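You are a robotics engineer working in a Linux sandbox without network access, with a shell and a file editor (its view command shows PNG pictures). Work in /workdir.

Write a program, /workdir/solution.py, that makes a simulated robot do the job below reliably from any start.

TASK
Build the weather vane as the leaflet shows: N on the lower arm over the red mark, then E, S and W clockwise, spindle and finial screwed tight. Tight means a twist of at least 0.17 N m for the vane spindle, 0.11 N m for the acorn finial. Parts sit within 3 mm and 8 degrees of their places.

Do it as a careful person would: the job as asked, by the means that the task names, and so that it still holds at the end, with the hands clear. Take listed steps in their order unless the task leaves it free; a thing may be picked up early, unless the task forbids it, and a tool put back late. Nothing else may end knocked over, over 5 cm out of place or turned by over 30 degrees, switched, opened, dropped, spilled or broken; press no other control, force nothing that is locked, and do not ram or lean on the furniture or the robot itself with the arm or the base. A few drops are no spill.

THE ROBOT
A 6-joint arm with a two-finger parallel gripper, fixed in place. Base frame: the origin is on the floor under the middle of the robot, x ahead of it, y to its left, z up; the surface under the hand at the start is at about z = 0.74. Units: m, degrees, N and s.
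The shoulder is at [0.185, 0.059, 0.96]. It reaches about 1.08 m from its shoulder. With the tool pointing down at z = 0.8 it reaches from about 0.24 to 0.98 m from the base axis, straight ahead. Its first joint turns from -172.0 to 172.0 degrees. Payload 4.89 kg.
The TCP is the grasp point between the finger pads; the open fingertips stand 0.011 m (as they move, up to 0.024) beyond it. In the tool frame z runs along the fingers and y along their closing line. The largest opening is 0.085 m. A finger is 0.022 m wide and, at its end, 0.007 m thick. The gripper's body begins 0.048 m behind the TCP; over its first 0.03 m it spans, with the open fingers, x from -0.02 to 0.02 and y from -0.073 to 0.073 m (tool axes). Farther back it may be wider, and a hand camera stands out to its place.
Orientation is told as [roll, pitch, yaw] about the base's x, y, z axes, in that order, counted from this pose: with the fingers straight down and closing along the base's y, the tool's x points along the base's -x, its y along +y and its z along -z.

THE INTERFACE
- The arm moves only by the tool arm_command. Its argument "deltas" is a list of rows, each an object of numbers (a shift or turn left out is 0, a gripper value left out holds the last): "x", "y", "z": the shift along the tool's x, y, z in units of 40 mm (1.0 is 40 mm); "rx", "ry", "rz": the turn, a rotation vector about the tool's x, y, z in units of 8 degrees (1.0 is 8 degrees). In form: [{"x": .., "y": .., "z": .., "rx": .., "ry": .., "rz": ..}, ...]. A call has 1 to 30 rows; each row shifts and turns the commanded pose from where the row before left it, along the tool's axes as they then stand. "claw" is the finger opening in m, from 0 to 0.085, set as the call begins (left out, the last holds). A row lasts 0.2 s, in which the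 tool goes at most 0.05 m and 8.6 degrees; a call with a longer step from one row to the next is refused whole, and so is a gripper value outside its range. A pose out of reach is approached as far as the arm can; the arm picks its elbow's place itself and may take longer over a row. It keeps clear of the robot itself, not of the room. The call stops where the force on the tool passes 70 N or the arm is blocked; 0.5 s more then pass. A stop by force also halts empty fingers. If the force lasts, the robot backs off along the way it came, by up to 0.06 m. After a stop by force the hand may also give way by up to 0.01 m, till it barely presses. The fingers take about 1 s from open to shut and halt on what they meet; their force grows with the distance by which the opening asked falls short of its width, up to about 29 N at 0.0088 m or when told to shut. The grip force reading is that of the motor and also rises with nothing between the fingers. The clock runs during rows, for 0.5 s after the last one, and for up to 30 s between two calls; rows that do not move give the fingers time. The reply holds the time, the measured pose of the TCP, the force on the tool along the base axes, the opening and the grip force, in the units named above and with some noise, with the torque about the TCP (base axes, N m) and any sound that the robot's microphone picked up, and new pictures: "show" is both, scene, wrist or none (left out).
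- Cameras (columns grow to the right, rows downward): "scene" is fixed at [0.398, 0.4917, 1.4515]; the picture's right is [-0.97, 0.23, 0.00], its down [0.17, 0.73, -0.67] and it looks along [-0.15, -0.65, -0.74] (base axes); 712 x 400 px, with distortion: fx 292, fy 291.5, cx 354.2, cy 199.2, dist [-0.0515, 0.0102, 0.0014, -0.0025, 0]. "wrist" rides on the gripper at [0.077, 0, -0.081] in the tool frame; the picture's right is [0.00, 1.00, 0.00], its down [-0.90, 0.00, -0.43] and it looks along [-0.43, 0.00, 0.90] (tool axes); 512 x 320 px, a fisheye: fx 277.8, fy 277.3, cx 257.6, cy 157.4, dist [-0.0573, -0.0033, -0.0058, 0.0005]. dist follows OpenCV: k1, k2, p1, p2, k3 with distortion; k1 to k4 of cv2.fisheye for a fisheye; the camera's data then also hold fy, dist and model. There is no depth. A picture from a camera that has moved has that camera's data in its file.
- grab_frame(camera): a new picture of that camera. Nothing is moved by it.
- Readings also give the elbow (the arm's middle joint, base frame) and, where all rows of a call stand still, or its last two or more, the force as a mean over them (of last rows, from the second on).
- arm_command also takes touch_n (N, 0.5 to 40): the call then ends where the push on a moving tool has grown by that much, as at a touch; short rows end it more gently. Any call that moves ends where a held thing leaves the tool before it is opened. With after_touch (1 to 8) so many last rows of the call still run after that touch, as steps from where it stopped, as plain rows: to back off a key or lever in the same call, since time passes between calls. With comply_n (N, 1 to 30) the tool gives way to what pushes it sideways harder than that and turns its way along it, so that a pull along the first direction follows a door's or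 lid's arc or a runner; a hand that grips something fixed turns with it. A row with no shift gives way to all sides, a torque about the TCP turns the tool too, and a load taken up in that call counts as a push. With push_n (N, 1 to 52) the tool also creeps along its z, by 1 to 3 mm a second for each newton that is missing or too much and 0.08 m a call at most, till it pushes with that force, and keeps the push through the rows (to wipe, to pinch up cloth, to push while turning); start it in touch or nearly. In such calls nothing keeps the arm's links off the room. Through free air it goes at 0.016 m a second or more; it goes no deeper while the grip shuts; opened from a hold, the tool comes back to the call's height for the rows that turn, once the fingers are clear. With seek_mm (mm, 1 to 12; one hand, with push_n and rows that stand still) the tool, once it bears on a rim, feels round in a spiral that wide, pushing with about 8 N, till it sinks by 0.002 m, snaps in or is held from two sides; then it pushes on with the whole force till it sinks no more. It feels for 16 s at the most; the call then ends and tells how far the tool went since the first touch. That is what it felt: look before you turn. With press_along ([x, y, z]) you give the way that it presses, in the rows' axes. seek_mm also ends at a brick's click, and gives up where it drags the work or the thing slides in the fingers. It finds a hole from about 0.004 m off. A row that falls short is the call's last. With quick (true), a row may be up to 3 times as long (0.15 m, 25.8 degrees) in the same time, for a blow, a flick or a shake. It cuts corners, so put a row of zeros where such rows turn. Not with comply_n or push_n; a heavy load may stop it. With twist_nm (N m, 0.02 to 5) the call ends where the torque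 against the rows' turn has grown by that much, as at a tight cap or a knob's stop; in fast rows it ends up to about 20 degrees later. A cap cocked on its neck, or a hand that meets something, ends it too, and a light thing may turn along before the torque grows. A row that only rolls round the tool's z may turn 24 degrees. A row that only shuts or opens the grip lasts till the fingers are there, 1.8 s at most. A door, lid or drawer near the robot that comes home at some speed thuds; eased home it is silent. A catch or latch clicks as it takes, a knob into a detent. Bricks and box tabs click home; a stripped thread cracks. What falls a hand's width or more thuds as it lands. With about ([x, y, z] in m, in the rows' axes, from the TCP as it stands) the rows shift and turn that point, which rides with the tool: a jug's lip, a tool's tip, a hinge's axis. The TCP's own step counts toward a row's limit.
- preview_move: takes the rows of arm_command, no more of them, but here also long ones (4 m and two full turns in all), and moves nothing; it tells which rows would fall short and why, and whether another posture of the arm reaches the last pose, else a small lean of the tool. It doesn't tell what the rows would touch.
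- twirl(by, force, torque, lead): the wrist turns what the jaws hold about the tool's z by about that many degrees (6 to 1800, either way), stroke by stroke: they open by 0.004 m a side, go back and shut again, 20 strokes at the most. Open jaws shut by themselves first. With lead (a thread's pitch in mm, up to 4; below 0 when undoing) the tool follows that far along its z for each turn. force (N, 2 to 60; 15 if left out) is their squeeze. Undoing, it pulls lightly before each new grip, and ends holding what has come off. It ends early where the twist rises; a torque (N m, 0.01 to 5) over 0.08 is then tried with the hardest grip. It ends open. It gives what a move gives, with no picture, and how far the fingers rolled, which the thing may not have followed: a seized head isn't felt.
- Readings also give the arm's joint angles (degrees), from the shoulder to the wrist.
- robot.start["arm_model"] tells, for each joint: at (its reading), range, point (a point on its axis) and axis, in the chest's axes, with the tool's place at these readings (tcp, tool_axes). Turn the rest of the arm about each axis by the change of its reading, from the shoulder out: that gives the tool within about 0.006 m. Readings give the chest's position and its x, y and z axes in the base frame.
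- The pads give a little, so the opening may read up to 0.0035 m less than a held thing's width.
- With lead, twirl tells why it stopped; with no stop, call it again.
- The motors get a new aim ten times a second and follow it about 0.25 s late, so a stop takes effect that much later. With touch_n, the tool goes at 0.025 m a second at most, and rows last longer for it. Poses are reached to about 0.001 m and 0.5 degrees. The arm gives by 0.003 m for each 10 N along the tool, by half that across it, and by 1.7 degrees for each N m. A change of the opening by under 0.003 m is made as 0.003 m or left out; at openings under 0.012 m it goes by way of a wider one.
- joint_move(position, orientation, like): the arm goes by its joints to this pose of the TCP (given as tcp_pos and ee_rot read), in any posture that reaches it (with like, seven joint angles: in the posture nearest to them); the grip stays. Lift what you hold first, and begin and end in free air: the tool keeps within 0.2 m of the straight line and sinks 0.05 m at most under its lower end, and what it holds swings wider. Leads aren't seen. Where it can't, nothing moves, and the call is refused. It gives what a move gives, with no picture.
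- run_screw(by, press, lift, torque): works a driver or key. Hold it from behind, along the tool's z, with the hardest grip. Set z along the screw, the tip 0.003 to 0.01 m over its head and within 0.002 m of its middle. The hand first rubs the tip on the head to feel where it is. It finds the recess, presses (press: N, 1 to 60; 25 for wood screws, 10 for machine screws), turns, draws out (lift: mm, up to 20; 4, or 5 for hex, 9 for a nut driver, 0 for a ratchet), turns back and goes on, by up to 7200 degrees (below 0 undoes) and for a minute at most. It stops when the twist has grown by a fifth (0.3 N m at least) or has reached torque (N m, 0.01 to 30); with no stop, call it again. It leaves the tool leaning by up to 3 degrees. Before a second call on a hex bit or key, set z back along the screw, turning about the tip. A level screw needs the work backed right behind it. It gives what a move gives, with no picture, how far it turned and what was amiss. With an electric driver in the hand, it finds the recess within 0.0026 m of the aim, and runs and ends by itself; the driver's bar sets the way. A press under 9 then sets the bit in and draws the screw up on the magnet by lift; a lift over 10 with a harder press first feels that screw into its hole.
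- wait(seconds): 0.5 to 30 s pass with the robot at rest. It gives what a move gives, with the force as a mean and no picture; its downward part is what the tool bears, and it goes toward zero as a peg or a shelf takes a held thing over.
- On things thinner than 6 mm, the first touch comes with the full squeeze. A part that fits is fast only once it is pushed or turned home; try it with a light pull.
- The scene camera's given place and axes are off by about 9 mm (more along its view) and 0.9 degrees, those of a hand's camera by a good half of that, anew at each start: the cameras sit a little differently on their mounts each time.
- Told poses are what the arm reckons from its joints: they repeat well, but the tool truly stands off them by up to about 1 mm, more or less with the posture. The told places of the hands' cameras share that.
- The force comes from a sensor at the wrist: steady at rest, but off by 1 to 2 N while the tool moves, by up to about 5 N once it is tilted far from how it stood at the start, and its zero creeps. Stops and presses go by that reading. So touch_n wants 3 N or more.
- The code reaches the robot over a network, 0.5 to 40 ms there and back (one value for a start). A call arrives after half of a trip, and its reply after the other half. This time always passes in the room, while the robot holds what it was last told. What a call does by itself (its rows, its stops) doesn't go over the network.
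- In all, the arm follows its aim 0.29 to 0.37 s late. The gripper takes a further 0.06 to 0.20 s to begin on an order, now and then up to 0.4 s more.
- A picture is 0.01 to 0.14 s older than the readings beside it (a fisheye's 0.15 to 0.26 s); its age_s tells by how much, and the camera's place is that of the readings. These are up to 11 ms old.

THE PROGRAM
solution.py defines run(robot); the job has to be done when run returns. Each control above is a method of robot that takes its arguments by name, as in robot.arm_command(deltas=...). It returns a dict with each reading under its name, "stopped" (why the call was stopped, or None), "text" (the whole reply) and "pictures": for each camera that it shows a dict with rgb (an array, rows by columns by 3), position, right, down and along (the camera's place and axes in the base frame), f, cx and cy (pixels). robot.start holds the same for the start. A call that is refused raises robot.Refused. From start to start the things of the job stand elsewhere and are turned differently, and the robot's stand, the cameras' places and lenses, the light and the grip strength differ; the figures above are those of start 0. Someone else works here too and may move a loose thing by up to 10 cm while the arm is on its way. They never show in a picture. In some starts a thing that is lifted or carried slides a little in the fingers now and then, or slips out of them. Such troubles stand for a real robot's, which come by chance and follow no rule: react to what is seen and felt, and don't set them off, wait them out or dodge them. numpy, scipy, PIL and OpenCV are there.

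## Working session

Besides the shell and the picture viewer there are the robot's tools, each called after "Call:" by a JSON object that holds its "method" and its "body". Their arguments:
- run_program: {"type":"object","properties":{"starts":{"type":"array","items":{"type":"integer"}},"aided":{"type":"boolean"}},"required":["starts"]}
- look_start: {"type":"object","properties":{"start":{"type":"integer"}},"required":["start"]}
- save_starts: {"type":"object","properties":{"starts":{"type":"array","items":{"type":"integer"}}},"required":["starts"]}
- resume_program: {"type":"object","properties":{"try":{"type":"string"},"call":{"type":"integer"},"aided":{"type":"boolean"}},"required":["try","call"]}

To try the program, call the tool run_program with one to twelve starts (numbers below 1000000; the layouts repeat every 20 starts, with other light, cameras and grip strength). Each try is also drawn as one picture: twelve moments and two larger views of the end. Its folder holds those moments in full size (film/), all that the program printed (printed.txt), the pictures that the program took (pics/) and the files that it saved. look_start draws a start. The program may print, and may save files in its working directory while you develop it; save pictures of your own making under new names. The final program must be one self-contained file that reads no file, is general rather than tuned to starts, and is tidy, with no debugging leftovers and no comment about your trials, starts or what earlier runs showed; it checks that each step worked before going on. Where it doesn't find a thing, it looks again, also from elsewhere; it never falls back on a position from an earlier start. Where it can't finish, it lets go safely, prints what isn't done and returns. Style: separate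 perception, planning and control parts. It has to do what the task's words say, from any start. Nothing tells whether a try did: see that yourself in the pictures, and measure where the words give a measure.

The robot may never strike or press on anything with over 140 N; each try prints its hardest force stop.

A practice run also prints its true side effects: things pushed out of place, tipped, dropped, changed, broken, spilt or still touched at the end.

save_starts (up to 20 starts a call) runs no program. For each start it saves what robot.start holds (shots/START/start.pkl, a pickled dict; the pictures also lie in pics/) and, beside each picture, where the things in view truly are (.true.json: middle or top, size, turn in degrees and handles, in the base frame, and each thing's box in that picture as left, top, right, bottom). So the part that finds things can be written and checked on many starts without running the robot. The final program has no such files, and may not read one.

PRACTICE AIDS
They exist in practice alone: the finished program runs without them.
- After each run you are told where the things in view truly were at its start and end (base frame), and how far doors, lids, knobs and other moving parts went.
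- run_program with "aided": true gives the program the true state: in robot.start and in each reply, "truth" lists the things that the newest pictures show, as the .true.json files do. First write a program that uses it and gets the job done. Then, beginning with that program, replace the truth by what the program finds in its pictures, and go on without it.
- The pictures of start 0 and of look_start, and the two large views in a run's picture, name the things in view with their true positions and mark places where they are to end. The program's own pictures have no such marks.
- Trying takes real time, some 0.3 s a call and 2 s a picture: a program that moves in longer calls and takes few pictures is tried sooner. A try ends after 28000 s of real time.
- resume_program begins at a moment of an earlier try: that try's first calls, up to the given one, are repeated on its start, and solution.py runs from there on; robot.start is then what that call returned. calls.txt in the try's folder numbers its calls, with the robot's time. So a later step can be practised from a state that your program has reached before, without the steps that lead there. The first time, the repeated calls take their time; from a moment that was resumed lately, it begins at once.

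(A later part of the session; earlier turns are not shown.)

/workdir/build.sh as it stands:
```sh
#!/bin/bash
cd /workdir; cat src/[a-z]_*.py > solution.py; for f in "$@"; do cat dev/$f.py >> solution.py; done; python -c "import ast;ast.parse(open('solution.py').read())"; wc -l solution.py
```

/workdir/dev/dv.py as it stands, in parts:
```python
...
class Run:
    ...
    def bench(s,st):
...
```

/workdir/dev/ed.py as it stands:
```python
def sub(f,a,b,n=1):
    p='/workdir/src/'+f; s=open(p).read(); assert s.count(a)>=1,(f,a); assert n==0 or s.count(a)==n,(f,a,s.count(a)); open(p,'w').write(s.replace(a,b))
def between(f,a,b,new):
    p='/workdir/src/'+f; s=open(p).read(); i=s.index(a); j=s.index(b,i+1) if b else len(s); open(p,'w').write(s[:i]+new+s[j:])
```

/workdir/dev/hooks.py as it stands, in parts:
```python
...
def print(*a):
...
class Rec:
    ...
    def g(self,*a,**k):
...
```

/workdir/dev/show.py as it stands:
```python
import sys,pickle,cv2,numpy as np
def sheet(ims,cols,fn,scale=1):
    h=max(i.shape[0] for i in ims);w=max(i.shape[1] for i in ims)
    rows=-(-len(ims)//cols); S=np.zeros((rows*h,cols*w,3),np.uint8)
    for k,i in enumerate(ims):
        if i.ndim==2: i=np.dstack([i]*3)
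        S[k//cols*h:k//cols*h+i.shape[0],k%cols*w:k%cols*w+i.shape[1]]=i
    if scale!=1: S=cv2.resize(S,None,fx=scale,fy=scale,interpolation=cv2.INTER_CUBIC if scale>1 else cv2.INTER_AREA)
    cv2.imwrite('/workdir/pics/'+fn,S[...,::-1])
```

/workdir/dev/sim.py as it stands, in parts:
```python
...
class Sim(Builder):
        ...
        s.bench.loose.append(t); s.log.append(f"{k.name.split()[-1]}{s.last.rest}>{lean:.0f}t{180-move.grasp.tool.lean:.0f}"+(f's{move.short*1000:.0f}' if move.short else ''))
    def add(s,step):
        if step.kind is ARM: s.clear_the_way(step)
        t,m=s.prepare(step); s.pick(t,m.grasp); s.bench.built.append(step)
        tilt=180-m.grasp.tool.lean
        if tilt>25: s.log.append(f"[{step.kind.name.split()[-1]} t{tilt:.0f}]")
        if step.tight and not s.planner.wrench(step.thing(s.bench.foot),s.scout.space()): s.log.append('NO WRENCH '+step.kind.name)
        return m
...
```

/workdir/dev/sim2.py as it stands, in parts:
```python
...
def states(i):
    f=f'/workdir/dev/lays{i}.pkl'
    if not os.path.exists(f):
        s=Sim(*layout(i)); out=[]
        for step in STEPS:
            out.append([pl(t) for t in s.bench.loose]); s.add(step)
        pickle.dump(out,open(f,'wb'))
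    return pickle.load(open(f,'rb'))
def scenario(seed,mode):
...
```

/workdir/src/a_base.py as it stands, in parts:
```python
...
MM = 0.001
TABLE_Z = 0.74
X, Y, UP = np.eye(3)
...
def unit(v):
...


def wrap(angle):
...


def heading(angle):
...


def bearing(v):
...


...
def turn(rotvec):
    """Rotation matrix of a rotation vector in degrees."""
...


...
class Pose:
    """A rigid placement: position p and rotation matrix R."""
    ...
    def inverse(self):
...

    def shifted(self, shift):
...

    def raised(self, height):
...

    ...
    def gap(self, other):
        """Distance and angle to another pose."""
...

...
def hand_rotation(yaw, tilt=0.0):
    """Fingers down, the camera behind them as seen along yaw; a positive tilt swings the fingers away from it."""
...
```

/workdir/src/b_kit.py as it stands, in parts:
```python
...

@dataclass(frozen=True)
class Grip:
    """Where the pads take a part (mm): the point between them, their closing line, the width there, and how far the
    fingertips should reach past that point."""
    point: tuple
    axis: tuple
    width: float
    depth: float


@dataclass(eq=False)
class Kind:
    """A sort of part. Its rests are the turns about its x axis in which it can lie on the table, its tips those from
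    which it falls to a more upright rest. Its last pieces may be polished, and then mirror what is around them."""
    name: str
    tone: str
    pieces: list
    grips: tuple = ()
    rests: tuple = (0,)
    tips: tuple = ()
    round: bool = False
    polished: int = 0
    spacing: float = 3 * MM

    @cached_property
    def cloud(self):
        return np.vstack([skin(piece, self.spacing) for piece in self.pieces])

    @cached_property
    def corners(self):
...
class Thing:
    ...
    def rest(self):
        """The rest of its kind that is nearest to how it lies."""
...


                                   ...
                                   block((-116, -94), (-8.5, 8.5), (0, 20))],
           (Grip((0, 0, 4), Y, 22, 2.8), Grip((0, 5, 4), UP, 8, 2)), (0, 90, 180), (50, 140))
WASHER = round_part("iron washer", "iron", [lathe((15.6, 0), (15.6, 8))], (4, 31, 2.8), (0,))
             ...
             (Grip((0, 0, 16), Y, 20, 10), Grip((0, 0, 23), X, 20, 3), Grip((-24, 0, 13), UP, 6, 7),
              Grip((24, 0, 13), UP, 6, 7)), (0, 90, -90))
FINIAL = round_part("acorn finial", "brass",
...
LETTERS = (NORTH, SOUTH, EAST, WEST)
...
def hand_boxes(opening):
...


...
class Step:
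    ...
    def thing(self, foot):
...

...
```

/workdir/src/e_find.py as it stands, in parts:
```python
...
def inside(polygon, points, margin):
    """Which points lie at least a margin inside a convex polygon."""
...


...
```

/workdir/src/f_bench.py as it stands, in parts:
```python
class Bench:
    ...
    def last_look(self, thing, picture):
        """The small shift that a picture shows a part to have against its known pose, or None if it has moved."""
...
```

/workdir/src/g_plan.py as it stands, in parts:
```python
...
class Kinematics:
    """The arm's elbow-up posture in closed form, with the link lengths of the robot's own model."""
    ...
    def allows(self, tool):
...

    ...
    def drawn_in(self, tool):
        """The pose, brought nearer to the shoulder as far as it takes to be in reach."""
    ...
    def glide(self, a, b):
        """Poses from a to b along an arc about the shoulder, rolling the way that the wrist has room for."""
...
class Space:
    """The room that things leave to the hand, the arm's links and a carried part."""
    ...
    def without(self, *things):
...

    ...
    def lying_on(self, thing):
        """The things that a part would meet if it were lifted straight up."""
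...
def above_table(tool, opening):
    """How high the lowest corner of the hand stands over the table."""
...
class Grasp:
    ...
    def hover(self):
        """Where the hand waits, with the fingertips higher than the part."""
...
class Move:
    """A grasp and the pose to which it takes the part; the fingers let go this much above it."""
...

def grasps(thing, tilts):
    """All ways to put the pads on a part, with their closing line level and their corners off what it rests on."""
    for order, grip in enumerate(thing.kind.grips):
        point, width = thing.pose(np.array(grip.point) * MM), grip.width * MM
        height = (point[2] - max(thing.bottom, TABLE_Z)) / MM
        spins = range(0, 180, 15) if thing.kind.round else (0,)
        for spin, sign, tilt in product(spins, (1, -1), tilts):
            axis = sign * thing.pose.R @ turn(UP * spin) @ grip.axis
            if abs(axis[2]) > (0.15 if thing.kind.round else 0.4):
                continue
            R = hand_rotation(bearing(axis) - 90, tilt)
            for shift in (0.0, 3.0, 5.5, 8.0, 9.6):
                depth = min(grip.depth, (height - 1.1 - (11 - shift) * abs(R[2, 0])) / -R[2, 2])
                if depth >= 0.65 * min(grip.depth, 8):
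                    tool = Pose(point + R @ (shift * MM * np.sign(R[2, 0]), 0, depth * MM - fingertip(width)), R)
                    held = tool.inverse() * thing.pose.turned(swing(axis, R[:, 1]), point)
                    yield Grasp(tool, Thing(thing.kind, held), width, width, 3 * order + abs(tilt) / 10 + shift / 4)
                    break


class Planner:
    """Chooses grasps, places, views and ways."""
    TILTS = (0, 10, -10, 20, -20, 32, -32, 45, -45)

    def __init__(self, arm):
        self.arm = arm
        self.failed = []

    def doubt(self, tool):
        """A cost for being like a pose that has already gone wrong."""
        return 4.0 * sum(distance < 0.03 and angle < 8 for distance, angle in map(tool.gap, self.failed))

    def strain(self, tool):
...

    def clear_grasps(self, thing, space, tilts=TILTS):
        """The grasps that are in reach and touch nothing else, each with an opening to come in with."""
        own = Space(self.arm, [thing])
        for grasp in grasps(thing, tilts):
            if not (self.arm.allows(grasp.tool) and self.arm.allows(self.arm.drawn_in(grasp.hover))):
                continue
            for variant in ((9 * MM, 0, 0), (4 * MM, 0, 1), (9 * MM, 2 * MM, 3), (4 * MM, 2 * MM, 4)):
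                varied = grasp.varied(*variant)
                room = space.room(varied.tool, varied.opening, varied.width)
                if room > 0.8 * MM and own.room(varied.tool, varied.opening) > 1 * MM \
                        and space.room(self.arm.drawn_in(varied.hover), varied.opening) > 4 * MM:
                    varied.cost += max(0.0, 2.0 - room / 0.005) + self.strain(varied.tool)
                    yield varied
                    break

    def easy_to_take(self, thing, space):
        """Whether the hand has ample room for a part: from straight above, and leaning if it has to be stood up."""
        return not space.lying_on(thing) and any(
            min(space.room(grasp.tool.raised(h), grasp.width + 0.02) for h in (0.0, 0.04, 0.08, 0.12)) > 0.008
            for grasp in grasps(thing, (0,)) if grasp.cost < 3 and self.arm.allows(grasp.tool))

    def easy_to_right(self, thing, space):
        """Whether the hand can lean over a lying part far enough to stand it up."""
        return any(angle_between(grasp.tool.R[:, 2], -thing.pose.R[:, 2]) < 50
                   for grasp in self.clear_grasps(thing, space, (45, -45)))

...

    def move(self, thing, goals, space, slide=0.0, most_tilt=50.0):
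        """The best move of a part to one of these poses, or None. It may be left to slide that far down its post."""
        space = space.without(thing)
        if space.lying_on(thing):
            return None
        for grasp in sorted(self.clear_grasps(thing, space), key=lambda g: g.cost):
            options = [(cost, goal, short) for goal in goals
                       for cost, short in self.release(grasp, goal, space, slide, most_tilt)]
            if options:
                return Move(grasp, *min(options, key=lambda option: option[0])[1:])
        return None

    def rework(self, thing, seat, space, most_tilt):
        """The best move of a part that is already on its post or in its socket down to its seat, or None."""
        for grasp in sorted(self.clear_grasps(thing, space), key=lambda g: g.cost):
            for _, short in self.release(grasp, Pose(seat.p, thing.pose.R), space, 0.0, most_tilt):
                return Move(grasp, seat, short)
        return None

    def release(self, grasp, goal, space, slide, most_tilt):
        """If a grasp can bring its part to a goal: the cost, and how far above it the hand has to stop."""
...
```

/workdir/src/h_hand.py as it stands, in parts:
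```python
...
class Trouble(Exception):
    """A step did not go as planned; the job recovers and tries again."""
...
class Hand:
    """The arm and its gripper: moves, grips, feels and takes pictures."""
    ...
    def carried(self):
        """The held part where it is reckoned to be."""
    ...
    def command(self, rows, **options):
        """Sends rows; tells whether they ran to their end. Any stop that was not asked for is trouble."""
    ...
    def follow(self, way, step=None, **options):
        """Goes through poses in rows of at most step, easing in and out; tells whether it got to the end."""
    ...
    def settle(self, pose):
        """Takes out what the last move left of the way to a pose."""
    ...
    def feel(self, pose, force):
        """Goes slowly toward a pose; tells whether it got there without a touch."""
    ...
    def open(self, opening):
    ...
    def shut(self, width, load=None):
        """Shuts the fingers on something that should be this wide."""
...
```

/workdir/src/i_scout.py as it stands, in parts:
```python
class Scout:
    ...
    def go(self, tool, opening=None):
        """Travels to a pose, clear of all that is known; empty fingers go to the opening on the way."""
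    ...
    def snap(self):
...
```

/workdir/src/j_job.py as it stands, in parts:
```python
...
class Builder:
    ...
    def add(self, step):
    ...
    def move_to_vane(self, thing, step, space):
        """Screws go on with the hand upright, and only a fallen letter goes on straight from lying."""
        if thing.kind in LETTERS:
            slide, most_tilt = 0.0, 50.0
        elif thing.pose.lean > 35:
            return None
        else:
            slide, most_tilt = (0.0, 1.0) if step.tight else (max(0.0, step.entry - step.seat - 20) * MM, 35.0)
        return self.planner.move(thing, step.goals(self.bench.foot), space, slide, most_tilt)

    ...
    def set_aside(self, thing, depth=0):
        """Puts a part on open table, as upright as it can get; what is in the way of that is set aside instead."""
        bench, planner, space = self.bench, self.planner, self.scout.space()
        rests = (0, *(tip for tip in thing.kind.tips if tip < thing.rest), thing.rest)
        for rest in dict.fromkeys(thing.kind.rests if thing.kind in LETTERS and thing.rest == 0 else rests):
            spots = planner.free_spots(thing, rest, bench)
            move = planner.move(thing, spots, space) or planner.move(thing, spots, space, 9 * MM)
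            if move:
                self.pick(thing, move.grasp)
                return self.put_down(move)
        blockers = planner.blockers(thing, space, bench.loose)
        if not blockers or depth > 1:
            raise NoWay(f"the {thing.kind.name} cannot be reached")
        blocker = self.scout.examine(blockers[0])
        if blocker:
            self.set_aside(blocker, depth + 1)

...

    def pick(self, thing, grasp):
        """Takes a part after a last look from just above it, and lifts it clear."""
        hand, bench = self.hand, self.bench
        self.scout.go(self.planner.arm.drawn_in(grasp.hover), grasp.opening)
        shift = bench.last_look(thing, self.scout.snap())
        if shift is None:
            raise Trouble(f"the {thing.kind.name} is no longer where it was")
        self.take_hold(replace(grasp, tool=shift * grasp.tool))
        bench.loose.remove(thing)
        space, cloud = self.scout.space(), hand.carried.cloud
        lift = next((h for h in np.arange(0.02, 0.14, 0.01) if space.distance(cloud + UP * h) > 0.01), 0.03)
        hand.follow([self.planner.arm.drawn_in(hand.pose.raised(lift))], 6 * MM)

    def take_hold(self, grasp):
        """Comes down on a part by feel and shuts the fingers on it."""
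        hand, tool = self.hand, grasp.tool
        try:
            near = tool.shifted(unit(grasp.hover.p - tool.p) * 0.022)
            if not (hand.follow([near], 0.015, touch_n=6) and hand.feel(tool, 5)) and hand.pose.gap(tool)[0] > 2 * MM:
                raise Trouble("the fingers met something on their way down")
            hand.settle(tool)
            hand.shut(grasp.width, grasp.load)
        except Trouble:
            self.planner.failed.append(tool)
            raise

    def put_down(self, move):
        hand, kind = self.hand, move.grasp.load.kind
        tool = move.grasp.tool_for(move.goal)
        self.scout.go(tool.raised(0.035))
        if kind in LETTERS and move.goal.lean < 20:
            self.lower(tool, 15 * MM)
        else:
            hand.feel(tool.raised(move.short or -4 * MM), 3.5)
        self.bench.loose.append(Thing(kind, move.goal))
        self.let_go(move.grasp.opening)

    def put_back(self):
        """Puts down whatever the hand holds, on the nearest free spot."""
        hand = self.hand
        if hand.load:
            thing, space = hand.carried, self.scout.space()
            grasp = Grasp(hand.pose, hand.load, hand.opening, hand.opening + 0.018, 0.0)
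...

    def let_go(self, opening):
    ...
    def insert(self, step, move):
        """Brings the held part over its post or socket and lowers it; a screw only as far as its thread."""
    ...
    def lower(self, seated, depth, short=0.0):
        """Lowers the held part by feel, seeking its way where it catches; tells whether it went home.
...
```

```bash
cd /workdir/dev; export OMP_NUM_THREADS=1; cp -r ../src /tmp/src_bak1; cat > /tmp/e4.py <<'E'
import sys; sys.path.insert(0,'/workdir/dev')
from ed import *
sub('b_kit.py','''    which it falls to a more upright rest. Its last pieces may be polished, and then mirror what is around them."""''',
'''    which it falls to a more upright rest. Its handles are grips that only serve to drag it. Its last pieces may be
    polished, and then mirror what is around them."""''')
sub('b_kit.py','''    tips: tuple = ()
''','''    tips: tuple = ()
    handles: tuple = ()
''')
sub('b_kit.py','''(0, 90, 180), (50, 140))''','''(0, 90, 180), (50, 140),
           tuple(grip for x in (-75, 75) for grip in (Grip((x, 0, 4), Y, 22, 2.8), Grip((x, 5, 4), UP, 8, 2))))''')
sub('b_kit.py','''Grip((24, 0, 13), UP, 6, 7)), (0, 90, -90))''','''Grip((24, 0, 13), UP, 6, 7)), (0, 90, -90),
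             handles=(Grip((55, 0, 13), UP, 6, 3), Grip((90, 0, 13), UP, 6, 3), Grip((-66, 0, 33), UP, 46, 1.5)))''')
between('g_plan.py','@dataclass\nclass Grasp','@dataclass\nclass Move','''@dataclass
class Grasp:
    """A way to take a part: the hand's pose, the part as it then sits in the hand, the fingers' openings, and the
    pose from which the hand comes in."""
    tool: Pose
    load: Thing
    width: float
    opening: float
    cost: float
    hover: Pose = None

    def tool_for(self, pose):
        """The hand's pose that puts the part at this pose."""
        return pose * self.load.pose.inverse()

    def varied(self, gap, lift, penalty):
        """The same grasp with a gap beside each pad on the way in, and the hand a little higher on the part."""
        tool = self.tool.raised(lift)
        load = Thing(self.load.kind, tool.inverse() * self.tool * self.load.pose)
        return Grasp(tool, load, self.width, max(self.width + 2 * gap, 0.016), self.cost + penalty)


''')
sub('g_plan.py','''def grasps(thing, tilts):''','''def grasps(thing, tilts, dragging=False):''')
sub('g_plan.py','''enumerate(thing.kind.grips):''','''enumerate(thing.kind.grips + thing.kind.handles * dragging):''')
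sub('g_plan.py','''    TILTS = (0, 10, -10, 20, -20, 32, -32, 45, -45)
''','''    TILTS = (0, 10, -10, 20, -20, 32, -32, 45, -45, 55, -55)
    DRAG_HEIGHT = 5 * MM
''')
between('g_plan.py','    def clear_grasps','    def easy_to_take','''    def clear_grasps(self, thing, space, tilts=TILTS, dragging=False):
        """The grasps that are in reach and touch nothing else, best first. Unless the part is only to be dragged, the
        hand can rise straight from them."""
        own, found = Space(self.arm, [thing]), []
        for grasp in filter(lambda g: self.arm.allows(g.tool), grasps(thing, tilts, dragging)):
            for variant in ((9 * MM, 0, 0), (4 * MM, 0, 1), (9 * MM, 2 * MM, 3), (4 * MM, 2 * MM, 4)):
                varied = grasp.varied(*variant)
                room = space.room(varied.tool, varied.opening, varied.width)
                if min(room, above_table(varied.tool, varied.width)) > 0.8 * MM \\
                        and own.room(varied.tool, varied.opening) > 1 * MM:
                    varied.cost += max(0.0, 2.0 - room / 0.005) + self.strain(varied.tool)
                    found.append(varied)
                    break
        for grasp in sorted(found, key=lambda g: g.cost):
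            height = max(0.035, thing.cloud[:, 2].max() - grasp.tool.p[2] + 0.01)
            grasp.hover = self.exit(grasp.tool, grasp.opening, space, height, dragging)
            if grasp.hover and (dragging or self.can_rise(grasp.tool, grasp.width, space, 0.5 * MM)):
                yield grasp

    def can_rise(self, tool, opening, space, margin):
        return all(space.room(self.arm.drawn_in(tool.raised(h)), opening) > margin for h in (0, 0.02, 0.05, 0.09, 0.14))

    def exit(self, tool, opening, space, height, low):
        """A pose to which the hand can back off in a straight line, and from which it can rise: about that much
        higher, or if it may stay low, behind it."""
        back = -tool.R[:, 2]
        shifts = [UP * height + back * 0.025]
        if low and back[2] < 0.9:
            shifts += [way * far for far in (0.05, 0.09, 0.13) for way in (back, unit(back * (1, 1, 0)) + UP * 0.2)]
        for end in (self.arm.drawn_in(tool.shifted(shift)) for shift in shifts):
            line = (Pose(p, tool.R) for p in np.linspace(tool.p, end.p, 6)[1:-1])
            if self.arm.allows(end) and self.can_rise(end, opening, space, 4 * MM) \\
                    and all(space.room(pose, opening) > 0.8 * MM for pose in line):
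                return end
        return None

''')
sub('g_plan.py','''(45, -45)))''','''(45, -45, 55, -55)))''')
sub('g_plan.py','sorted(self.clear_grasps(thing, space), key=lambda g: g.cost)','self.clear_grasps(thing, space)',2)
sub('g_plan.py','most_tilt=50.0','most_tilt=58.0')
sub('g_plan.py','''    def rework(''','''    def drag(self, thing, space, table):
        """A move that draws a part level out of a cramped place, to where it is easy to take; or None."""
        space = space.without(thing)
        flat = cKDTree(space.points[:, :2])
        lanes = [self.lane(thing, heading(angle), space, flat, table) for angle in range(0, 360, 15)]
        lanes = sorted((lane for lane in lanes if lane), key=len)
        for grasp in self.clear_grasps(thing, space, (*self.TILTS, 63), True) if lanes else ():
            for lane in lanes:
                goal = lane[-1].raised(TABLE_Z - self.DRAG_HEIGHT - thing.bottom)
                if all(self.arm.allows(tool) and space.room(tool, grasp.width) > 2 * MM
                       for tool in (grasp.tool.shifted(pose.p - thing.pose.p) for pose in lane)):
                    for _, short in self.release(grasp, goal, space, 0.015, 70.0):
                        return Move(grasp, goal, short)
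        return None

    def lane(self, thing, direction, space, flat, table):
        """The poses of a part as it is drawn one way until it lies in the open, or None if something bars that."""
        poses = []
        for distance in np.arange(0.01, 0.3, 0.01):
            moved = Thing(thing.kind, thing.pose.shifted(direction * distance + UP * self.DRAG_HEIGHT))
            poses.append(moved.pose)
            if space.distance(moved.cloud) < 3 * MM or not inside(table, moved.middle, 0.06):
                break
            if distance > 0.03 and flat.query(moved.cloud[::3, :2], distance_upper_bound=0.02)[0].min() > 0.01 \\
                    and inside(table, moved.cloud, 0.01).all() and self.easy_to_take(moved, space):
                return poses
        return None

    def rework(''')
sub('j_job.py','''            slide, most_tilt = 0.0, 50.0''','''            slide, most_tilt = 0.0, 58.0''')
sub('j_job.py','''        blockers = planner.blockers(thing, space, bench.loose)
''','''        covered = any(other in bench.loose for other in space.without(thing).lying_on(thing))
        move = None if covered else planner.drag(thing, space, bench.table)
        if move:
            return self.drag(thing, move)
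        blockers = planner.blockers(thing, space, bench.loose)
''')
between('j_job.py','    def pick(','    def put_back','''    def pick(self, thing, grasp):
        """Takes a part and lifts it clear."""
        hand = self.hand
        self.take(thing, grasp)
        space, cloud = self.scout.space(), hand.carried.cloud
        lift = next((h for h in np.arange(0.02, 0.14, 0.01) if space.distance(cloud + UP * h) > 0.01), 0.03)
        hand.follow([self.planner.arm.drawn_in(hand.pose.raised(lift))], 6 * MM)

    def drag(self, thing, move):
        """Takes a part and draws it out level; where it catches, it is left."""
        hand, grasp = self.hand, move.grasp
        self.take(thing, grasp)
        lifted = hand.pose.raised(self.planner.DRAG_HEIGHT)
        try:
            if not hand.follow([lifted, lifted.shifted((move.goal.p - thing.pose.p) * (1, 1, 0))], 5 * MM, touch_n=4):
                raise Trouble(f"the {thing.kind.name} caught on something")
        except Trouble:
            hand.open(grasp.opening)
            way_out = self.planner.exit(hand.pose, grasp.opening, self.scout.space(), 0.035, True)
            hand.follow([way_out] if way_out else [lifted, grasp.hover], 0.01)
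            raise
        self.set_down(move)

    def take(self, thing, grasp):
        """Takes hold of a loose part after a last look from close by."""
        self.scout.go(grasp.hover, grasp.opening)
        shift = self.bench.last_look(thing, self.scout.snap())
        if shift is None:
            raise Trouble(f"the {thing.kind.name} is no longer where it was")
        self.take_hold(replace(grasp, tool=shift * grasp.tool))
        self.bench.loose.remove(thing)

    def take_hold(self, grasp):
        """Comes in on a part by feel and shuts the fingers on it; failing that, the hand goes back."""
        hand, tool = self.hand, grasp.tool
        try:
            near = tool.shifted(unit(grasp.hover.p - tool.p) * 0.022)
            if not (hand.follow([near], 0.015, touch_n=6) and hand.feel(tool, 5)) and hand.pose.gap(tool)[0] > 2 * MM:
                raise Trouble("the fingers met something on their way down")
            hand.settle(tool)
            hand.shut(grasp.width, grasp.load)
        except Trouble:
            self.planner.failed.append(tool)
            hand.open(grasp.opening)
            hand.follow([grasp.hover], 0.01)
            raise

    def put_down(self, move):
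        self.scout.go(move.grasp.tool_for(move.goal).raised(0.035))
        self.set_down(move)

    def set_down(self, move):
        """Lowers the held part onto the table or into the rack, and lets go."""
        kind, tool = move.grasp.load.kind, move.grasp.tool_for(move.goal)
        if kind in LETTERS and move.goal.lean < 20:
            self.lower(tool, 15 * MM)
        else:
            self.hand.feel(tool.raised(move.short or -4 * MM), 3.5)
        self.bench.loose.append(Thing(kind, move.goal))
        self.let_go(move.grasp.opening)

''')
E
python /tmp/e4.py; python - <<'E'
import re
s=open('sim.py').read()
s=s.replace("    def add(s,step):","    def drag(s,thing,move): s.pick(thing,move.grasp); s.log.append(f'DRAG{np.linalg.norm(move.goal.p-thing.pose.p)*1000:.0f}'); s.put_down(move)\n    def add(s,step):")
open('sim.py','w').write(s)
E
grep -h FAIL o1.txt | awk '{printf $2","}' | sed 's/,$//' > f1.txt; grep -h FAIL o2.txt | awk '{printf $2","}' | sed 's/,$//' > f2.txt
(timeout 570 python sim2.py near $(cat f1.txt) > o1.txt 2>&1 &) ; timeout 570 python sim2.py way $(cat f2.txt) > o2.txt 2>&1; sleep 30; cat o1.txt o2.txt | sort -k5,7
```

```text
Still running in the background as job /tmp/bash_jobs.1000/195cc2fcd6eb (pid 17022).
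```

```bash
cd /workdir/dev; sleep 25; cat o1.txt o2.txt | sort -k5,7 | cut -c1-170
```

```text
near 10 L15 k15 acorn finial 83 [55, 102, 12] r0.39 FAIL the acorn finial cannot be reached 10s
near 4 L14 k15 acorn finial 83 [-33, 54, 24] r0.49 FAIL the acorn finial cannot be reached 12s
near 51 L7 k15 acorn finial 83 [29, -31, 24] r0.71 FAIL the acorn finial cannot be reached 14s
way 101 L6 k15 acorn finial 83 [43, -37, 24] r0.56 FAIL the acorn finial cannot be reached 16s
way 147 L1 k15 acorn finial 83 [9, 134, 12] r0.57 DRAG60 finial83>83t32 finial83>0t32 11s
way 183 L19 k15 acorn finial 83 [-55, 30, 24] r0.50 FAIL the acorn finial cannot be reached 12s
near 12 L12 k4 compass arm 0 [53, -52, 22] r0.83 FAIL the compass arm cannot be reached 2s
near 2 L16 k4 compass arm 0 [60, 16, 22] r0.52 DRAG121 arm0>0t0s12 4s
way 157 L0 k4 compass arm 0 [-38, 31, 22] r0.53 FAIL the compass arm cannot be reached 2s
way 187 L11 k4 compass arm 0 [64, 28, 22] r0.57 DRAG260 arm0>0t0 4s
way 155 L2 k4 compass arm 180 [33, 45, 22] r0.65 DRAG111 arm180>180t20 arm180>140t0s3 arm90>50t0s3 12s
near 20 L17 k4 compass arm 90 [-39, 36, 23] r0.58 FAIL the compass arm cannot be reached 4s
near 53 L15 k0 iron skirt 130 [49, 12, 29] r0.47 S0>90t45s9 skirt130>130t55 22s
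near 22 L15 k5 iron washer 0 [-11, -105, 4] r0.60 DRAG80 washer0>0t55 32s
near 35 L2 k5 iron washer 0 [21, -113, 4] r0.81 DRAG60 washer0>0t32 19s
near 49 L0 k5 iron washer 0 [57, 4, 16] r0.48 DRAG91 washer0>0t55 27s
near 8 L14 k5 iron washer 0 [-1, 64, 16] r0.48 FAIL the iron washer cannot be reached 8s
way 167 L15 k1 large copper ball 90 [94, 11, 24] r0.46 FAIL the large copper ball cannot be reached 5s
way 138 L12 k9 letter E -90 [21, -118, 3] r0.89 FAIL the letter E cannot be reached 13s
near 16 L10 k9 letter E 90 [-13, -210, 3] r0.82 FAIL the letter E cannot be reached 6s
way 145 L10 k9 letter E 90 [115, -26, 3] r0.64 FAIL the letter E cannot be reached 9s
way 165 L11 k7 letter N -90 [105, 9, 3] r0.61 FAIL the letter N cannot be reached 6s
way 169 L18 k7 letter N -90 [5, 140, 3] r0.53 FAIL the letter N cannot be reached 11s
near 33 L17 k7 letter N 90 [51, -58, 15] r0.49 FAIL the letter N cannot be reached 11s
way 135 L9 k8 letter S -90 [-97, -11, 3] r0.78 FAIL the letter S cannot be reached 12s
way 190 L6 k8 letter S 90 [-141, -7, 4] r0.66 W0>0t0 FAIL the letter S cannot be reached 24s
way 193 L12 k8 letter S 90 [-4, 111, 3] r0.66 FAIL the letter S cannot be reached 8s
way 105 L5 k10 letter W -90 [-129, 21, 3] r0.75 FAIL the letter W cannot be reached 5s
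way 121 L5 k10 letter W -90 [-95, 40, 3] r0.76 FAIL the letter W cannot be reached 13s
way 131 L9 k10 letter W -90 [38, -37, 15] r0.65 FAIL the letter W cannot be reached 9s
near 31 L10 k14 small brass ring 0 [25, -43, 16] r0.65 DRAG151 ring0>0t55 103s
near 42 L1 k12 small brass ring 0 [-8, -96, 4] r0.77 FAIL the small brass ring cannot be reached 49s
near 5 L13 k12 small brass ring 0 [-42, -24, 16] r0.55 DRAG71 ring0>0t55 86s
way 117 L2 k14 small brass ring 0 [-120, -13, 4] r0.73 DRAG70 ring0>0t55 51s
way 124 L17 k12 small brass ring 0 [31, 24, 16] r0.57 DRAG131 ring0>0t55s9 76s
way 170 L15 k12 small brass ring 0 [-27, 30, 16] r0.49 DRAG81 ring0>0t55 76s
way 174 L7 k14 small brass ring 0 [-39, 8, 16] r0.78 FAIL the small brass ring cannot be reached 46s
way 197 L18 k14 small brass ring 0 [-27, -45, 16] r0.54 DRAG81 ring0>0t45 88s
near 23 L0 k11 small copper ball 0 [-85, 0, 14] r0.52 FAIL the small copper ball cannot be reached 37s
near 37 L3 k11 small copper ball 90 [25, -45, 28] r0.73 FAIL the small copper ball cannot be reached 12s
near 40 L11 k11 small copper ball 0 [89, -1, 14] r0.61 FAIL the small copper ball cannot be reached 34s
way 115 L12 k11 small copper ball 90 [-95, 54, 16] r0.71 FAIL the small copper ball cannot be reached 8s
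way 129 L11 k6 spindle 90 [-18, -55, 24] r0.61 FAIL the spindle cannot be reached 9s
near 19 L11 k6 spindle 90 [-54, -82, 12] r0.62 DRAG40 spindle90>90t0 spindle90>90t0 spindle90>0t45 17s
near 48 L2 k6 spindle 90 [61, -29, 24] r0.73 FAIL the spindle cannot be reached 6s
near 17 L14 k13 vane arrow -90 [-65, -35, 22] r0.58 FAIL the vane arrow cannot be reached 11s
way 137 L9 k13 vane arrow -90 [1, 64, 22] r0.69 FAIL the vane arrow cannot be reached 6s
near 13 L17 k13 vane arrow 90 [112, 78, 10] r0.64 FAIL the vane arrow cannot be reached 7s
near 14 L3 k13 vane arrow 90 [61, -45, 22] r0.77 FAIL the vane arrow cannot be reached 6s
near 28 L13 k13 vane arrow 90 [42, 15, 22] r0.62 FAIL the vane arrow cannot be reached 7s
near 9 L8 k13 vane arrow 90 [-20, 28, 22] r0.67 FAIL the vane arrow cannot be reached 10s
way 104 L14 k13 vane arrow 90 [-20, -54, 22] r0.60 FAIL the vane arrow cannot be reached 11s
way 120 L6 k13 vane arrow 90 [102, 21, 11] r0.61 FAIL the vane arrow cannot be reached 8s
near 11 L2 k2 wide brass collar 90 [18, -36, 27] r0.73 FAIL the wide brass collar cannot be reached 6s
near 25 L10 k2 wide brass collar 90 [-80, -78, 14] r0.70 FAIL the wide brass collar cannot be reached 6s
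way 116 L4 k2 wide brass collar 90 [30, 28, 27] r0.52 FAIL the wide brass collar cannot be reached 6s
way 172 L6 k2 wide brass collar 90 [19, 53, 27] r0.66 collar90>90t10 collar90>0t55s6 7s
```

```bash
cd /workdir/dev; export OMP_NUM_THREADS=1; cat > sim3.py <<'E'
from sim2 import *
from collections import Counter
for a in sys.argv[1:]:
    seed=int(a); s,step,n,i,k=scenario(seed,'near' if seed<100 else 'way'); P=s.planner; sp=s.scout.space().without(n); t=time.time()
    flat=cKDTree(sp.points[:,:2]); lanes=[P.lane(n,heading(a),sp,flat,s.bench.table) for a in range(0,360,15)]; lanes=[l for l in lanes if l]
    G=list(grasps(n,(*P.TILTS,63),True)); A=[g for g in G if P.arm.allows(g.tool)]
    own=Space(P.arm,[n]); B=[];why=Counter()
    for g in A:
        v=g.varied(.004,0,0)
        if above_table(v.tool,v.width)<.0008: why['table']+=1
        elif own.room(v.tool,v.opening)<.001: why['own']+=1
        elif sp.room(v.tool,v.opening,v.width)<.0008: why[min(sp.things,key=lambda o:Space(P.arm,[o]).room(v.tool,v.opening,v.width)).kind.name]+=1
        else: B.append(v)
    C=list(P.clear_grasps(n,sp,(*P.TILTS,63),True))
    D=[(g,l) for g in C for l in lanes if all(P.arm.allows(t) and sp.room(t,g.width)>.002 for t in (g.tool.shifted(p.p-n.pose.p) for p in l))]
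    print(seed,n.kind.name,n.rest,(s.bench.foot.inverse()(n.middle)*1000).round().tolist(),'yaw',round(wrap(n.pose.yaw-s.bench.foot.yaw)),'lanes',len(lanes),'grasps',len(G),'reach',len(A),dict(why),'free',len(B),'exit',len(C),'paths',len(D),flush=True)
E
(python sim3.py 10 4 51 101 183 12 157 20 8 167 138 16 145 165 169 33 135 190 193 105 > o1.txt 2>&1 &) ; python sim3.py 121 131 42 174 23 37 40 115 129 48 17 137 13 14 28 9 104 120 11 25 116 > o2.txt 2>&1; sleep 5; cat o1.txt o2.txt
```

```text
10 acorn finial 83 [55.0, 102.0, 12.0] yaw -148 lanes 4 grasps 24 reach 18 {'compass arm': 8, 'vane arrow': 6, 'table': 4} free 0 exit 0 paths 0
4 acorn finial 83 [-33.0, 54.0, 24.0] yaw -85 lanes 2 grasps 24 reach 23 {'foot': 8, 'large copper ball': 2, 'vane arrow': 2, 'compass arm': 5, 'letter W': 3, 'table': 3} free 0 exit 0 paths 0
51 acorn finial 83 [29.0, -31.0, 24.0] yaw -28 lanes 15 grasps 24 reach 23 {'foot': 13, 'iron skirt': 7, 'table': 3} free 0 exit 0 paths 0
101 acorn finial 83 [43.0, -37.0, 24.0] yaw -96 lanes 15 grasps 24 reach 24 {'compass arm': 11, 'foot': 2, 'vane arrow': 6, 'table': 4, 'small brass ring': 1} free 0 exit 0 paths 0
183 acorn finial 83 [-55.0, 30.0, 24.0] yaw -171 lanes 15 grasps 24 reach 23 {'vane arrow': 10, 'compass arm': 8, 'table': 3, 'letter N': 1} free 1 exit 1 paths 0
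12 compass arm 0 [53.0, -52.0, 22.0] yaw -96 lanes 1 grasps 72 reach 25 {'compass arm': 4, 'foot': 5, 'own': 2, 'table': 6, 'large copper ball': 2} free 6 exit 5 paths 0
157 compass arm 0 [-38.0, 31.0, 22.0] yaw 83 lanes 0 grasps 72 reach 51 {'foot': 18, 'large copper ball': 1, 'own': 4, 'table': 6, 'compass arm': 2, 'leaflet': 2} free 18 exit 15 paths 0
20 compass arm 90 [-39.0, 36.0, 23.0] yaw 68 lanes 0 grasps 72 reach 37 {'foot': 8, 'wide brass collar': 1, 'table': 6, 'compass arm': 6, 'own': 5} free 11 exit 13 paths 0
8 iron washer 0 [-1.0, 64.0, 16.0] yaw -97 lanes 0 grasps 288 reach 243 {'foot': 109, 'compass arm': 67, 'table': 28, 'letter rack': 3, 'large copper ball': 26, 'letter S': 2} free 8 exit 8 paths 0
167 large copper ball 90 [94.0, 11.0, 24.0] yaw -139 lanes 3 grasps 24 reach 23 {'foot': 13, 'letter S': 1, 'table': 5, 'letter W': 3, 'letter rack': 1} free 0 exit 0 paths 0
138 letter E -90 [21.0, -118.0, 3.0] yaw 157 lanes 0 grasps 48 reach 28 {'spindle': 10, 'compass arm': 10, 'table': 6, 'own': 2} free 0 exit 0 paths 0
16 letter E 90 [-13.0, -210.0, 3.0] yaw -44 lanes 0 grasps 48 reach 34 {'leaflet': 12, 'spindle': 10, 'table': 6, 'compass arm': 1, 'own': 4, 'wide brass collar': 1} free 0 exit 0 paths 0
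145 letter E 90 [115.0, -26.0, 3.0] yaw 46 lanes 0 grasps 48 reach 47 {'compass arm': 20, 'table': 11, 'letter N': 4, 'large copper ball': 2, 'own': 4, 'spindle': 2} free 4 exit 4 paths 0
165 letter N -90 [105.0, 9.0, 3.0] yaw -105 lanes 0 grasps 48 reach 47 {'compass arm': 12, 'foot': 6, 'spindle': 12, 'table': 11, 'wide brass collar': 1, 'large copper ball': 1} free 4 exit 4 paths 0
169 letter N -90 [5.0, 140.0, 3.0] yaw 144 lanes 0 grasps 48 reach 46 {'compass arm': 29, 'table': 10} free 7 exit 7 paths 0
33 letter N 90 [51.0, -58.0, 15.0] yaw 102 lanes 0 grasps 48 reach 46 {'foot': 17, 'large copper ball': 5, 'compass arm': 18, 'table': 6} free 0 exit 0 paths 0
135 letter S -90 [-97.0, -11.0, 3.0] yaw -172 lanes 0 grasps 48 reach 46 {'spindle': 23, 'compass arm': 5, 'table': 10, 'foot': 7} free 1 exit 1 paths 0
190 letter S 90 [-141.0, -7.0, 4.0] yaw 101 lanes 0 grasps 48 reach 47 {'compass arm': 17, 'spindle': 8, 'table': 11, 'letter N': 2, 'letter W': 1, 'letter rack': 2, 'foot': 1} free 5 exit 6 paths 0
193 letter S 90 [-4.0, 111.0, 3.0] yaw 129 lanes 0 grasps 48 reach 48 {'compass arm': 28, 'large copper ball': 5, 'table': 12} free 3 exit 3 paths 0
105 letter W -90 [-129.0, 21.0, 3.0] yaw 171 lanes 0 grasps 48 reach 38 {'spindle': 4, 'cradle': 2, 'letter E': 9, 'compass arm': 8, 'letter S': 3, 'table': 6, 'letter rack': 3, 'own': 2} free 1 exit 1 paths 0
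121 letter W -90 [-95.0, 40.0, 3.0] yaw -8 lanes 0 grasps 48 reach 38 {'foot': 12, 'spindle': 6, 'letter S': 1, 'letter E': 9, 'compass arm': 2, 'table': 6, 'own': 2} free 0 exit 0 paths 0
131 letter W -90 [38.0, -37.0, 15.0] yaw -174 lanes 0 grasps 48 reach 46 {'foot': 18, 'iron skirt': 7, 'table': 6, 'compass arm': 11, 'own': 2, 'spindle': 2} free 0 exit 0 paths 0
42 small brass ring 0 [-8.0, -96.0, 4.0] yaw -52 lanes 3 grasps 288 reach 229 {'spindle': 91, 'large copper ball': 4, 'table': 42, 'compass arm': 38, 'letter W': 26, 'letter E': 1, 'letter S': 1, 'foot': 7, 'letter N': 12, 'leaflet': 7} free 0 exit 0 paths 0
174 small brass ring 0 [-39.0, 8.0, 16.0] yaw 56 lanes 6 grasps 288 reach 221 {'vane arrow': 116, 'foot': 46, 'table': 26, 'spindle': 9, 'iron skirt': 16, 'peg block': 3, 'letter E': 1, 'compass arm': 3, 'letter N': 1} free 0 exit 0 paths 0
23 small copper ball 0 [-85.0, 0.0, 14.0] yaw -175 lanes 4 grasps 288 reach 253 {'foot': 118, 'spindle': 32, 'compass arm': 14, 'table': 55, 'letter rack': 10, 'letter N': 6, 'letter E': 14, 'letter W': 4} free 0 exit 0 paths 0
37 small copper ball 90 [25.0, -45.0, 28.0] yaw 71 lanes 11 grasps 24 reach 19 {'foot': 11, 'compass arm': 5, 'leaflet': 1, 'table': 2} free 0 exit 0 paths 0
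40 small copper ball 0 [89.0, -1.0, 14.0] yaw -43 lanes 3 grasps 288 reach 254 {'foot': 81, 'spindle': 42, 'letter W': 25, 'table': 56, 'leaflet': 12, 'compass arm': 22, 'letter N': 5, 'wide brass collar': 1, 'letter S': 6, 'letter E': 4} free 0 exit 0 paths 0
115 small copper ball 90 [-95.0, 54.0, 16.0] yaw -180 lanes 13 grasps 24 reach 10 {'foot': 7, 'table': 3} free 0 exit 0 paths 0
129 spindle 90 [-18.0, -55.0, 24.0] yaw 62 lanes 8 grasps 48 reach 46 {'foot': 20, 'large copper ball': 5, 'leaflet': 5, 'own': 3, 'table': 6, 'compass arm': 7} free 0 exit 0 paths 0
48 spindle 90 [61.0, -29.0, 24.0] yaw -18 lanes 6 grasps 48 reach 21 {'foot': 9, 'large copper ball': 2, 'compass arm': 4, 'own': 1, 'table': 4, 'letter rack': 1} free 0 exit 0 paths 0
17 vane arrow -90 [-65.0, -35.0, 22.0] yaw 164 lanes 0 grasps 144 reach 129 {'own': 23, 'compass arm': 29, 'table': 19, 'spindle': 28, 'foot': 14, 'iron skirt': 2, 'letter S': 7, 'letter N': 1, 'large copper ball': 2} free 4 exit 5 paths 0
137 vane arrow -90 [1.0, 64.0, 22.0] yaw 153 lanes 0 grasps 144 reach 80 {'own': 24, 'spindle': 3, 'table': 13, 'foot': 12, 'wide brass collar': 1, 'compass arm': 23, 'letter W': 2, 'letter N': 1} free 1 exit 1 paths 0
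13 vane arrow 90 [112.0, 78.0, 10.0] yaw -31 lanes 0 grasps 144 reach 129 {'own': 18, 'table': 30, 'compass arm': 14, 'letter W': 7, 'spindle': 14, 'letter N': 1} free 45 exit 45 paths 0
14 vane arrow 90 [61.0, -45.0, 22.0] yaw -81 lanes 0 grasps 144 reach 124 {'own': 21, 'foot': 9, 'table': 17, 'spindle': 26, 'compass arm': 15, 'letter W': 4, 'letter N': 6, 'large copper ball': 2, 'cradle': 1, 'letter E': 2} free 21 exit 22 paths 0
28 vane arrow 90 [42.0, 15.0, 22.0] yaw -60 lanes 0 grasps 144 reach 143 {'own': 32, 'foot': 23, 'table': 23, 'large copper ball': 4, 'compass arm': 34, 'letter S': 8, 'letter N': 5, 'spindle': 6, 'letter W': 2} free 6 exit 7 paths 0
9 vane arrow 90 [-20.0, 28.0, 22.0] yaw 6 lanes 0 grasps 144 reach 110 {'own': 26, 'spindle': 9, 'table': 13, 'compass arm': 26, 'foot': 28, 'large copper ball': 5, 'letter S': 2, 'letter N': 1} free 0 exit 0 paths 0
104 vane arrow 90 [-20.0, -54.0, 22.0] yaw 144 lanes 0 grasps 144 reach 136 {'own': 31, 'letter W': 3, 'table': 17, 'spindle': 22, 'compass arm': 34, 'foot': 12, 'letter E': 3, 'wide brass collar': 2, 'large copper ball': 2, 'letter S': 2} free 8 exit 8 paths 0
120 vane arrow 90 [102.0, 21.0, 11.0] yaw -95 lanes 0 grasps 144 reach 83 {'own': 20, 'table': 21, 'spindle': 2, 'compass arm': 26, 'letter N': 4, 'leaflet': 2} free 8 exit 8 paths 0
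11 wide brass collar 90 [18.0, -36.0, 27.0] yaw 142 lanes 15 grasps 24 reach 21 {'foot': 12, 'iron skirt': 3, 'leaflet': 3, 'table': 2, 'letter S': 1} free 0 exit 0 paths 0
25 wide brass collar 90 [-80.0, -78.0, 14.0] yaw 29 lanes 16 grasps 24 reach 23 {'foot': 13, 'leaflet': 4, 'table': 5, 'vane arrow': 1} free 0 exit 0 paths 0
116 wide brass collar 90 [30.0, 28.0, 27.0] yaw -158 lanes 15 grasps 24 reach 24 {'foot': 13, 'iron skirt': 7, 'table': 4} free 0 exit 0 paths 0
```

```bash
cd /workdir; cat > dev/handpics.py <<'E'

def run(robot):
    import pickle
    hand=Hand(robot); arm=Kinematics(robot.start); J=robot.start['pictures']['scene']
    P=np.array(J['position']); a=np.array(J['along']); out=[]
    hand.follow([hand.pose.raised(1.12-hand.pose.p[2])])
    c=P+a*0.33
    yaw=bearing(a)
    for y,t,w in ((yaw-90,0,.085),(yaw-90,0,.03),(yaw,0,.03),(yaw,-35,.03),(yaw,-35,.085),(yaw,-35,.055),(yaw-180,35,.03),(yaw-90,'r',.03)):
        R=hand_rotation(y,t) if t!='r' else turn(heading(yaw+90)*38)@hand_rotation(y,0)
        tool=Pose(c+R[:,2]*0.07,R)
        try:
            hand.follow(arm.glide(hand.pose,tool),claw=w); hand.command([{}]*3,show='scene')
            out.append(((hand.pose.p,hand.pose.R),hand.opening,hand.reply['pictures']['scene']))
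        except Trouble as e: print(y,t,e)
    pickle.dump(out,open('hand.pkl','wb'))
E
./build.sh handpics
```

```text
2054 solution.py
```

Call:
{"method": "run_program", "body": {"starts": [16], "aided": true}}

```text
start 16: the program ran to its end; ended at 34 s after 17 calls; force stops 0; side effects: none; picture: runs/022_start16/film.png
truly, at the start (base frame, m): vane foot middle [0.412, -0.352, 0.803], turned -134.0 degrees; iron skirt middle [0.625, -0.379, 0.751], turned -19.0 degrees; large copper ball middle [0.189, -0.445, 0.761], turned -109.0 degrees; wide brass collar middle [0.247, -0.382, 0.748], turned -147.0 degrees; compass arm middle [0.499, -0.237, 0.75], turned -47.0 degrees; compass arm middle [0.924, -0.133, 0.759], turned 42.0 degrees; iron washer middle [0.412, -0.187, 0.744], turned 119.0 degrees; small copper ball middle [0.337, -0.269, 0.754], turned -153.0 degrees; small brass ring middle [0.548, -0.469, 0.744], turned 132.0 degrees; vane arrow middle [0.461, -0.683, 0.768], turned -45.0 degrees; small brass ring middle [0.427, -0.532, 0.744], turned 132.0 degrees; east letter middle [0.667, -0.021, 0.78], turned -114.0 degrees; north letter middle [0.639, -0.086, 0.78], turned -114.0 degrees; west letter middle [0.611, -0.15, 0.78], turned -114.0 degrees; south letter middle [0.583, -0.214, 0.78], turned -114.0 degrees; vane spindle middle [0.348, -0.66, 0.794], turned -97.0 degrees
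truly, at the end (base frame, m): vane foot middle [0.412, -0.352, 0.803], turned -134.0 degrees; iron skirt middle [0.625, -0.379, 0.751], turned -19.0 degrees; large copper ball middle [0.189, -0.445, 0.761], turned -109.0 degrees; wide brass collar middle [0.247, -0.382, 0.748], turned -147.0 degrees; compass arm middle [0.499, -0.237, 0.75], turned -47.0 degrees; compass arm middle [0.924, -0.133, 0.759], turned 42.0 degrees; iron washer middle [0.412, -0.187, 0.744], turned 119.0 degrees; small copper ball middle [0.337, -0.269, 0.754], turned -153.0 degrees; small brass ring middle [0.548, -0.469, 0.744], turned 132.0 degrees; vane arrow middle [0.461, -0.683, 0.768], turned -45.0 degrees; small brass ring middle [0.427, -0.532, 0.744], turned 132.0 degrees; south letter middle [0.583, -0.214, 0.78], turned -114.0 degrees; vane spindle middle [0.348, -0.66, 0.794], turned -97.0 degrees; acorn finial middle [0.31, -0.436, 0.752], turned 141.0 degrees; peg block middle [0.479, -0.585, 0.756], turned -152.0 degrees
```

```bash
cd /workdir/dev; cat > x11.py <<'E'
from dv import *
D=pickle.load(open('../runs/022_start16/hand.pkl','rb')); J=D[0][2]
R=np.array([J['right'],J['down'],J['along']]).T; P=np.array(J['position'])
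K=np.array([[J['f'],0,J['cx']],[0,J['fy'],J['cy']],[0,0,1]])
def proj(pts): return cv2.projectPoints((pts-P)@R,np.zeros(3),np.zeros(3),K,np.array(J['dist']))[0][:,0]
OFF=np.array([float(a) for a in sys.argv[1:3]])
ims=[];k=3
for (p,Rr),w,pic in D:
    tool=Pose(p,Rr); im=cv2.resize(np.uint8(255*(pic['rgb']/255)**0.55),None,fx=k,fy=k,interpolation=cv2.INTER_CUBIC)
    for b in hand_boxes(w):
        C=np.array(list(product(*b.T))); uv=(proj(tool(C))+.5+OFF)*k
        cv2.polylines(im,[cv2.convexHull(np.int32(uv))],True,(0,255,255),1)
    u,v=np.int32(proj(tool([(0,0,-.07)]))[0]*k)
    ims.append(np.pad(im,((330,330),(330,330),(0,0)))[v:v+660,u:u+660])
sheet(ims[:6],3,'a.png'); sheet(ims[6:],3,'b.png'); print(len(D))
E
python x11.py 0 0
```

```text
8
```

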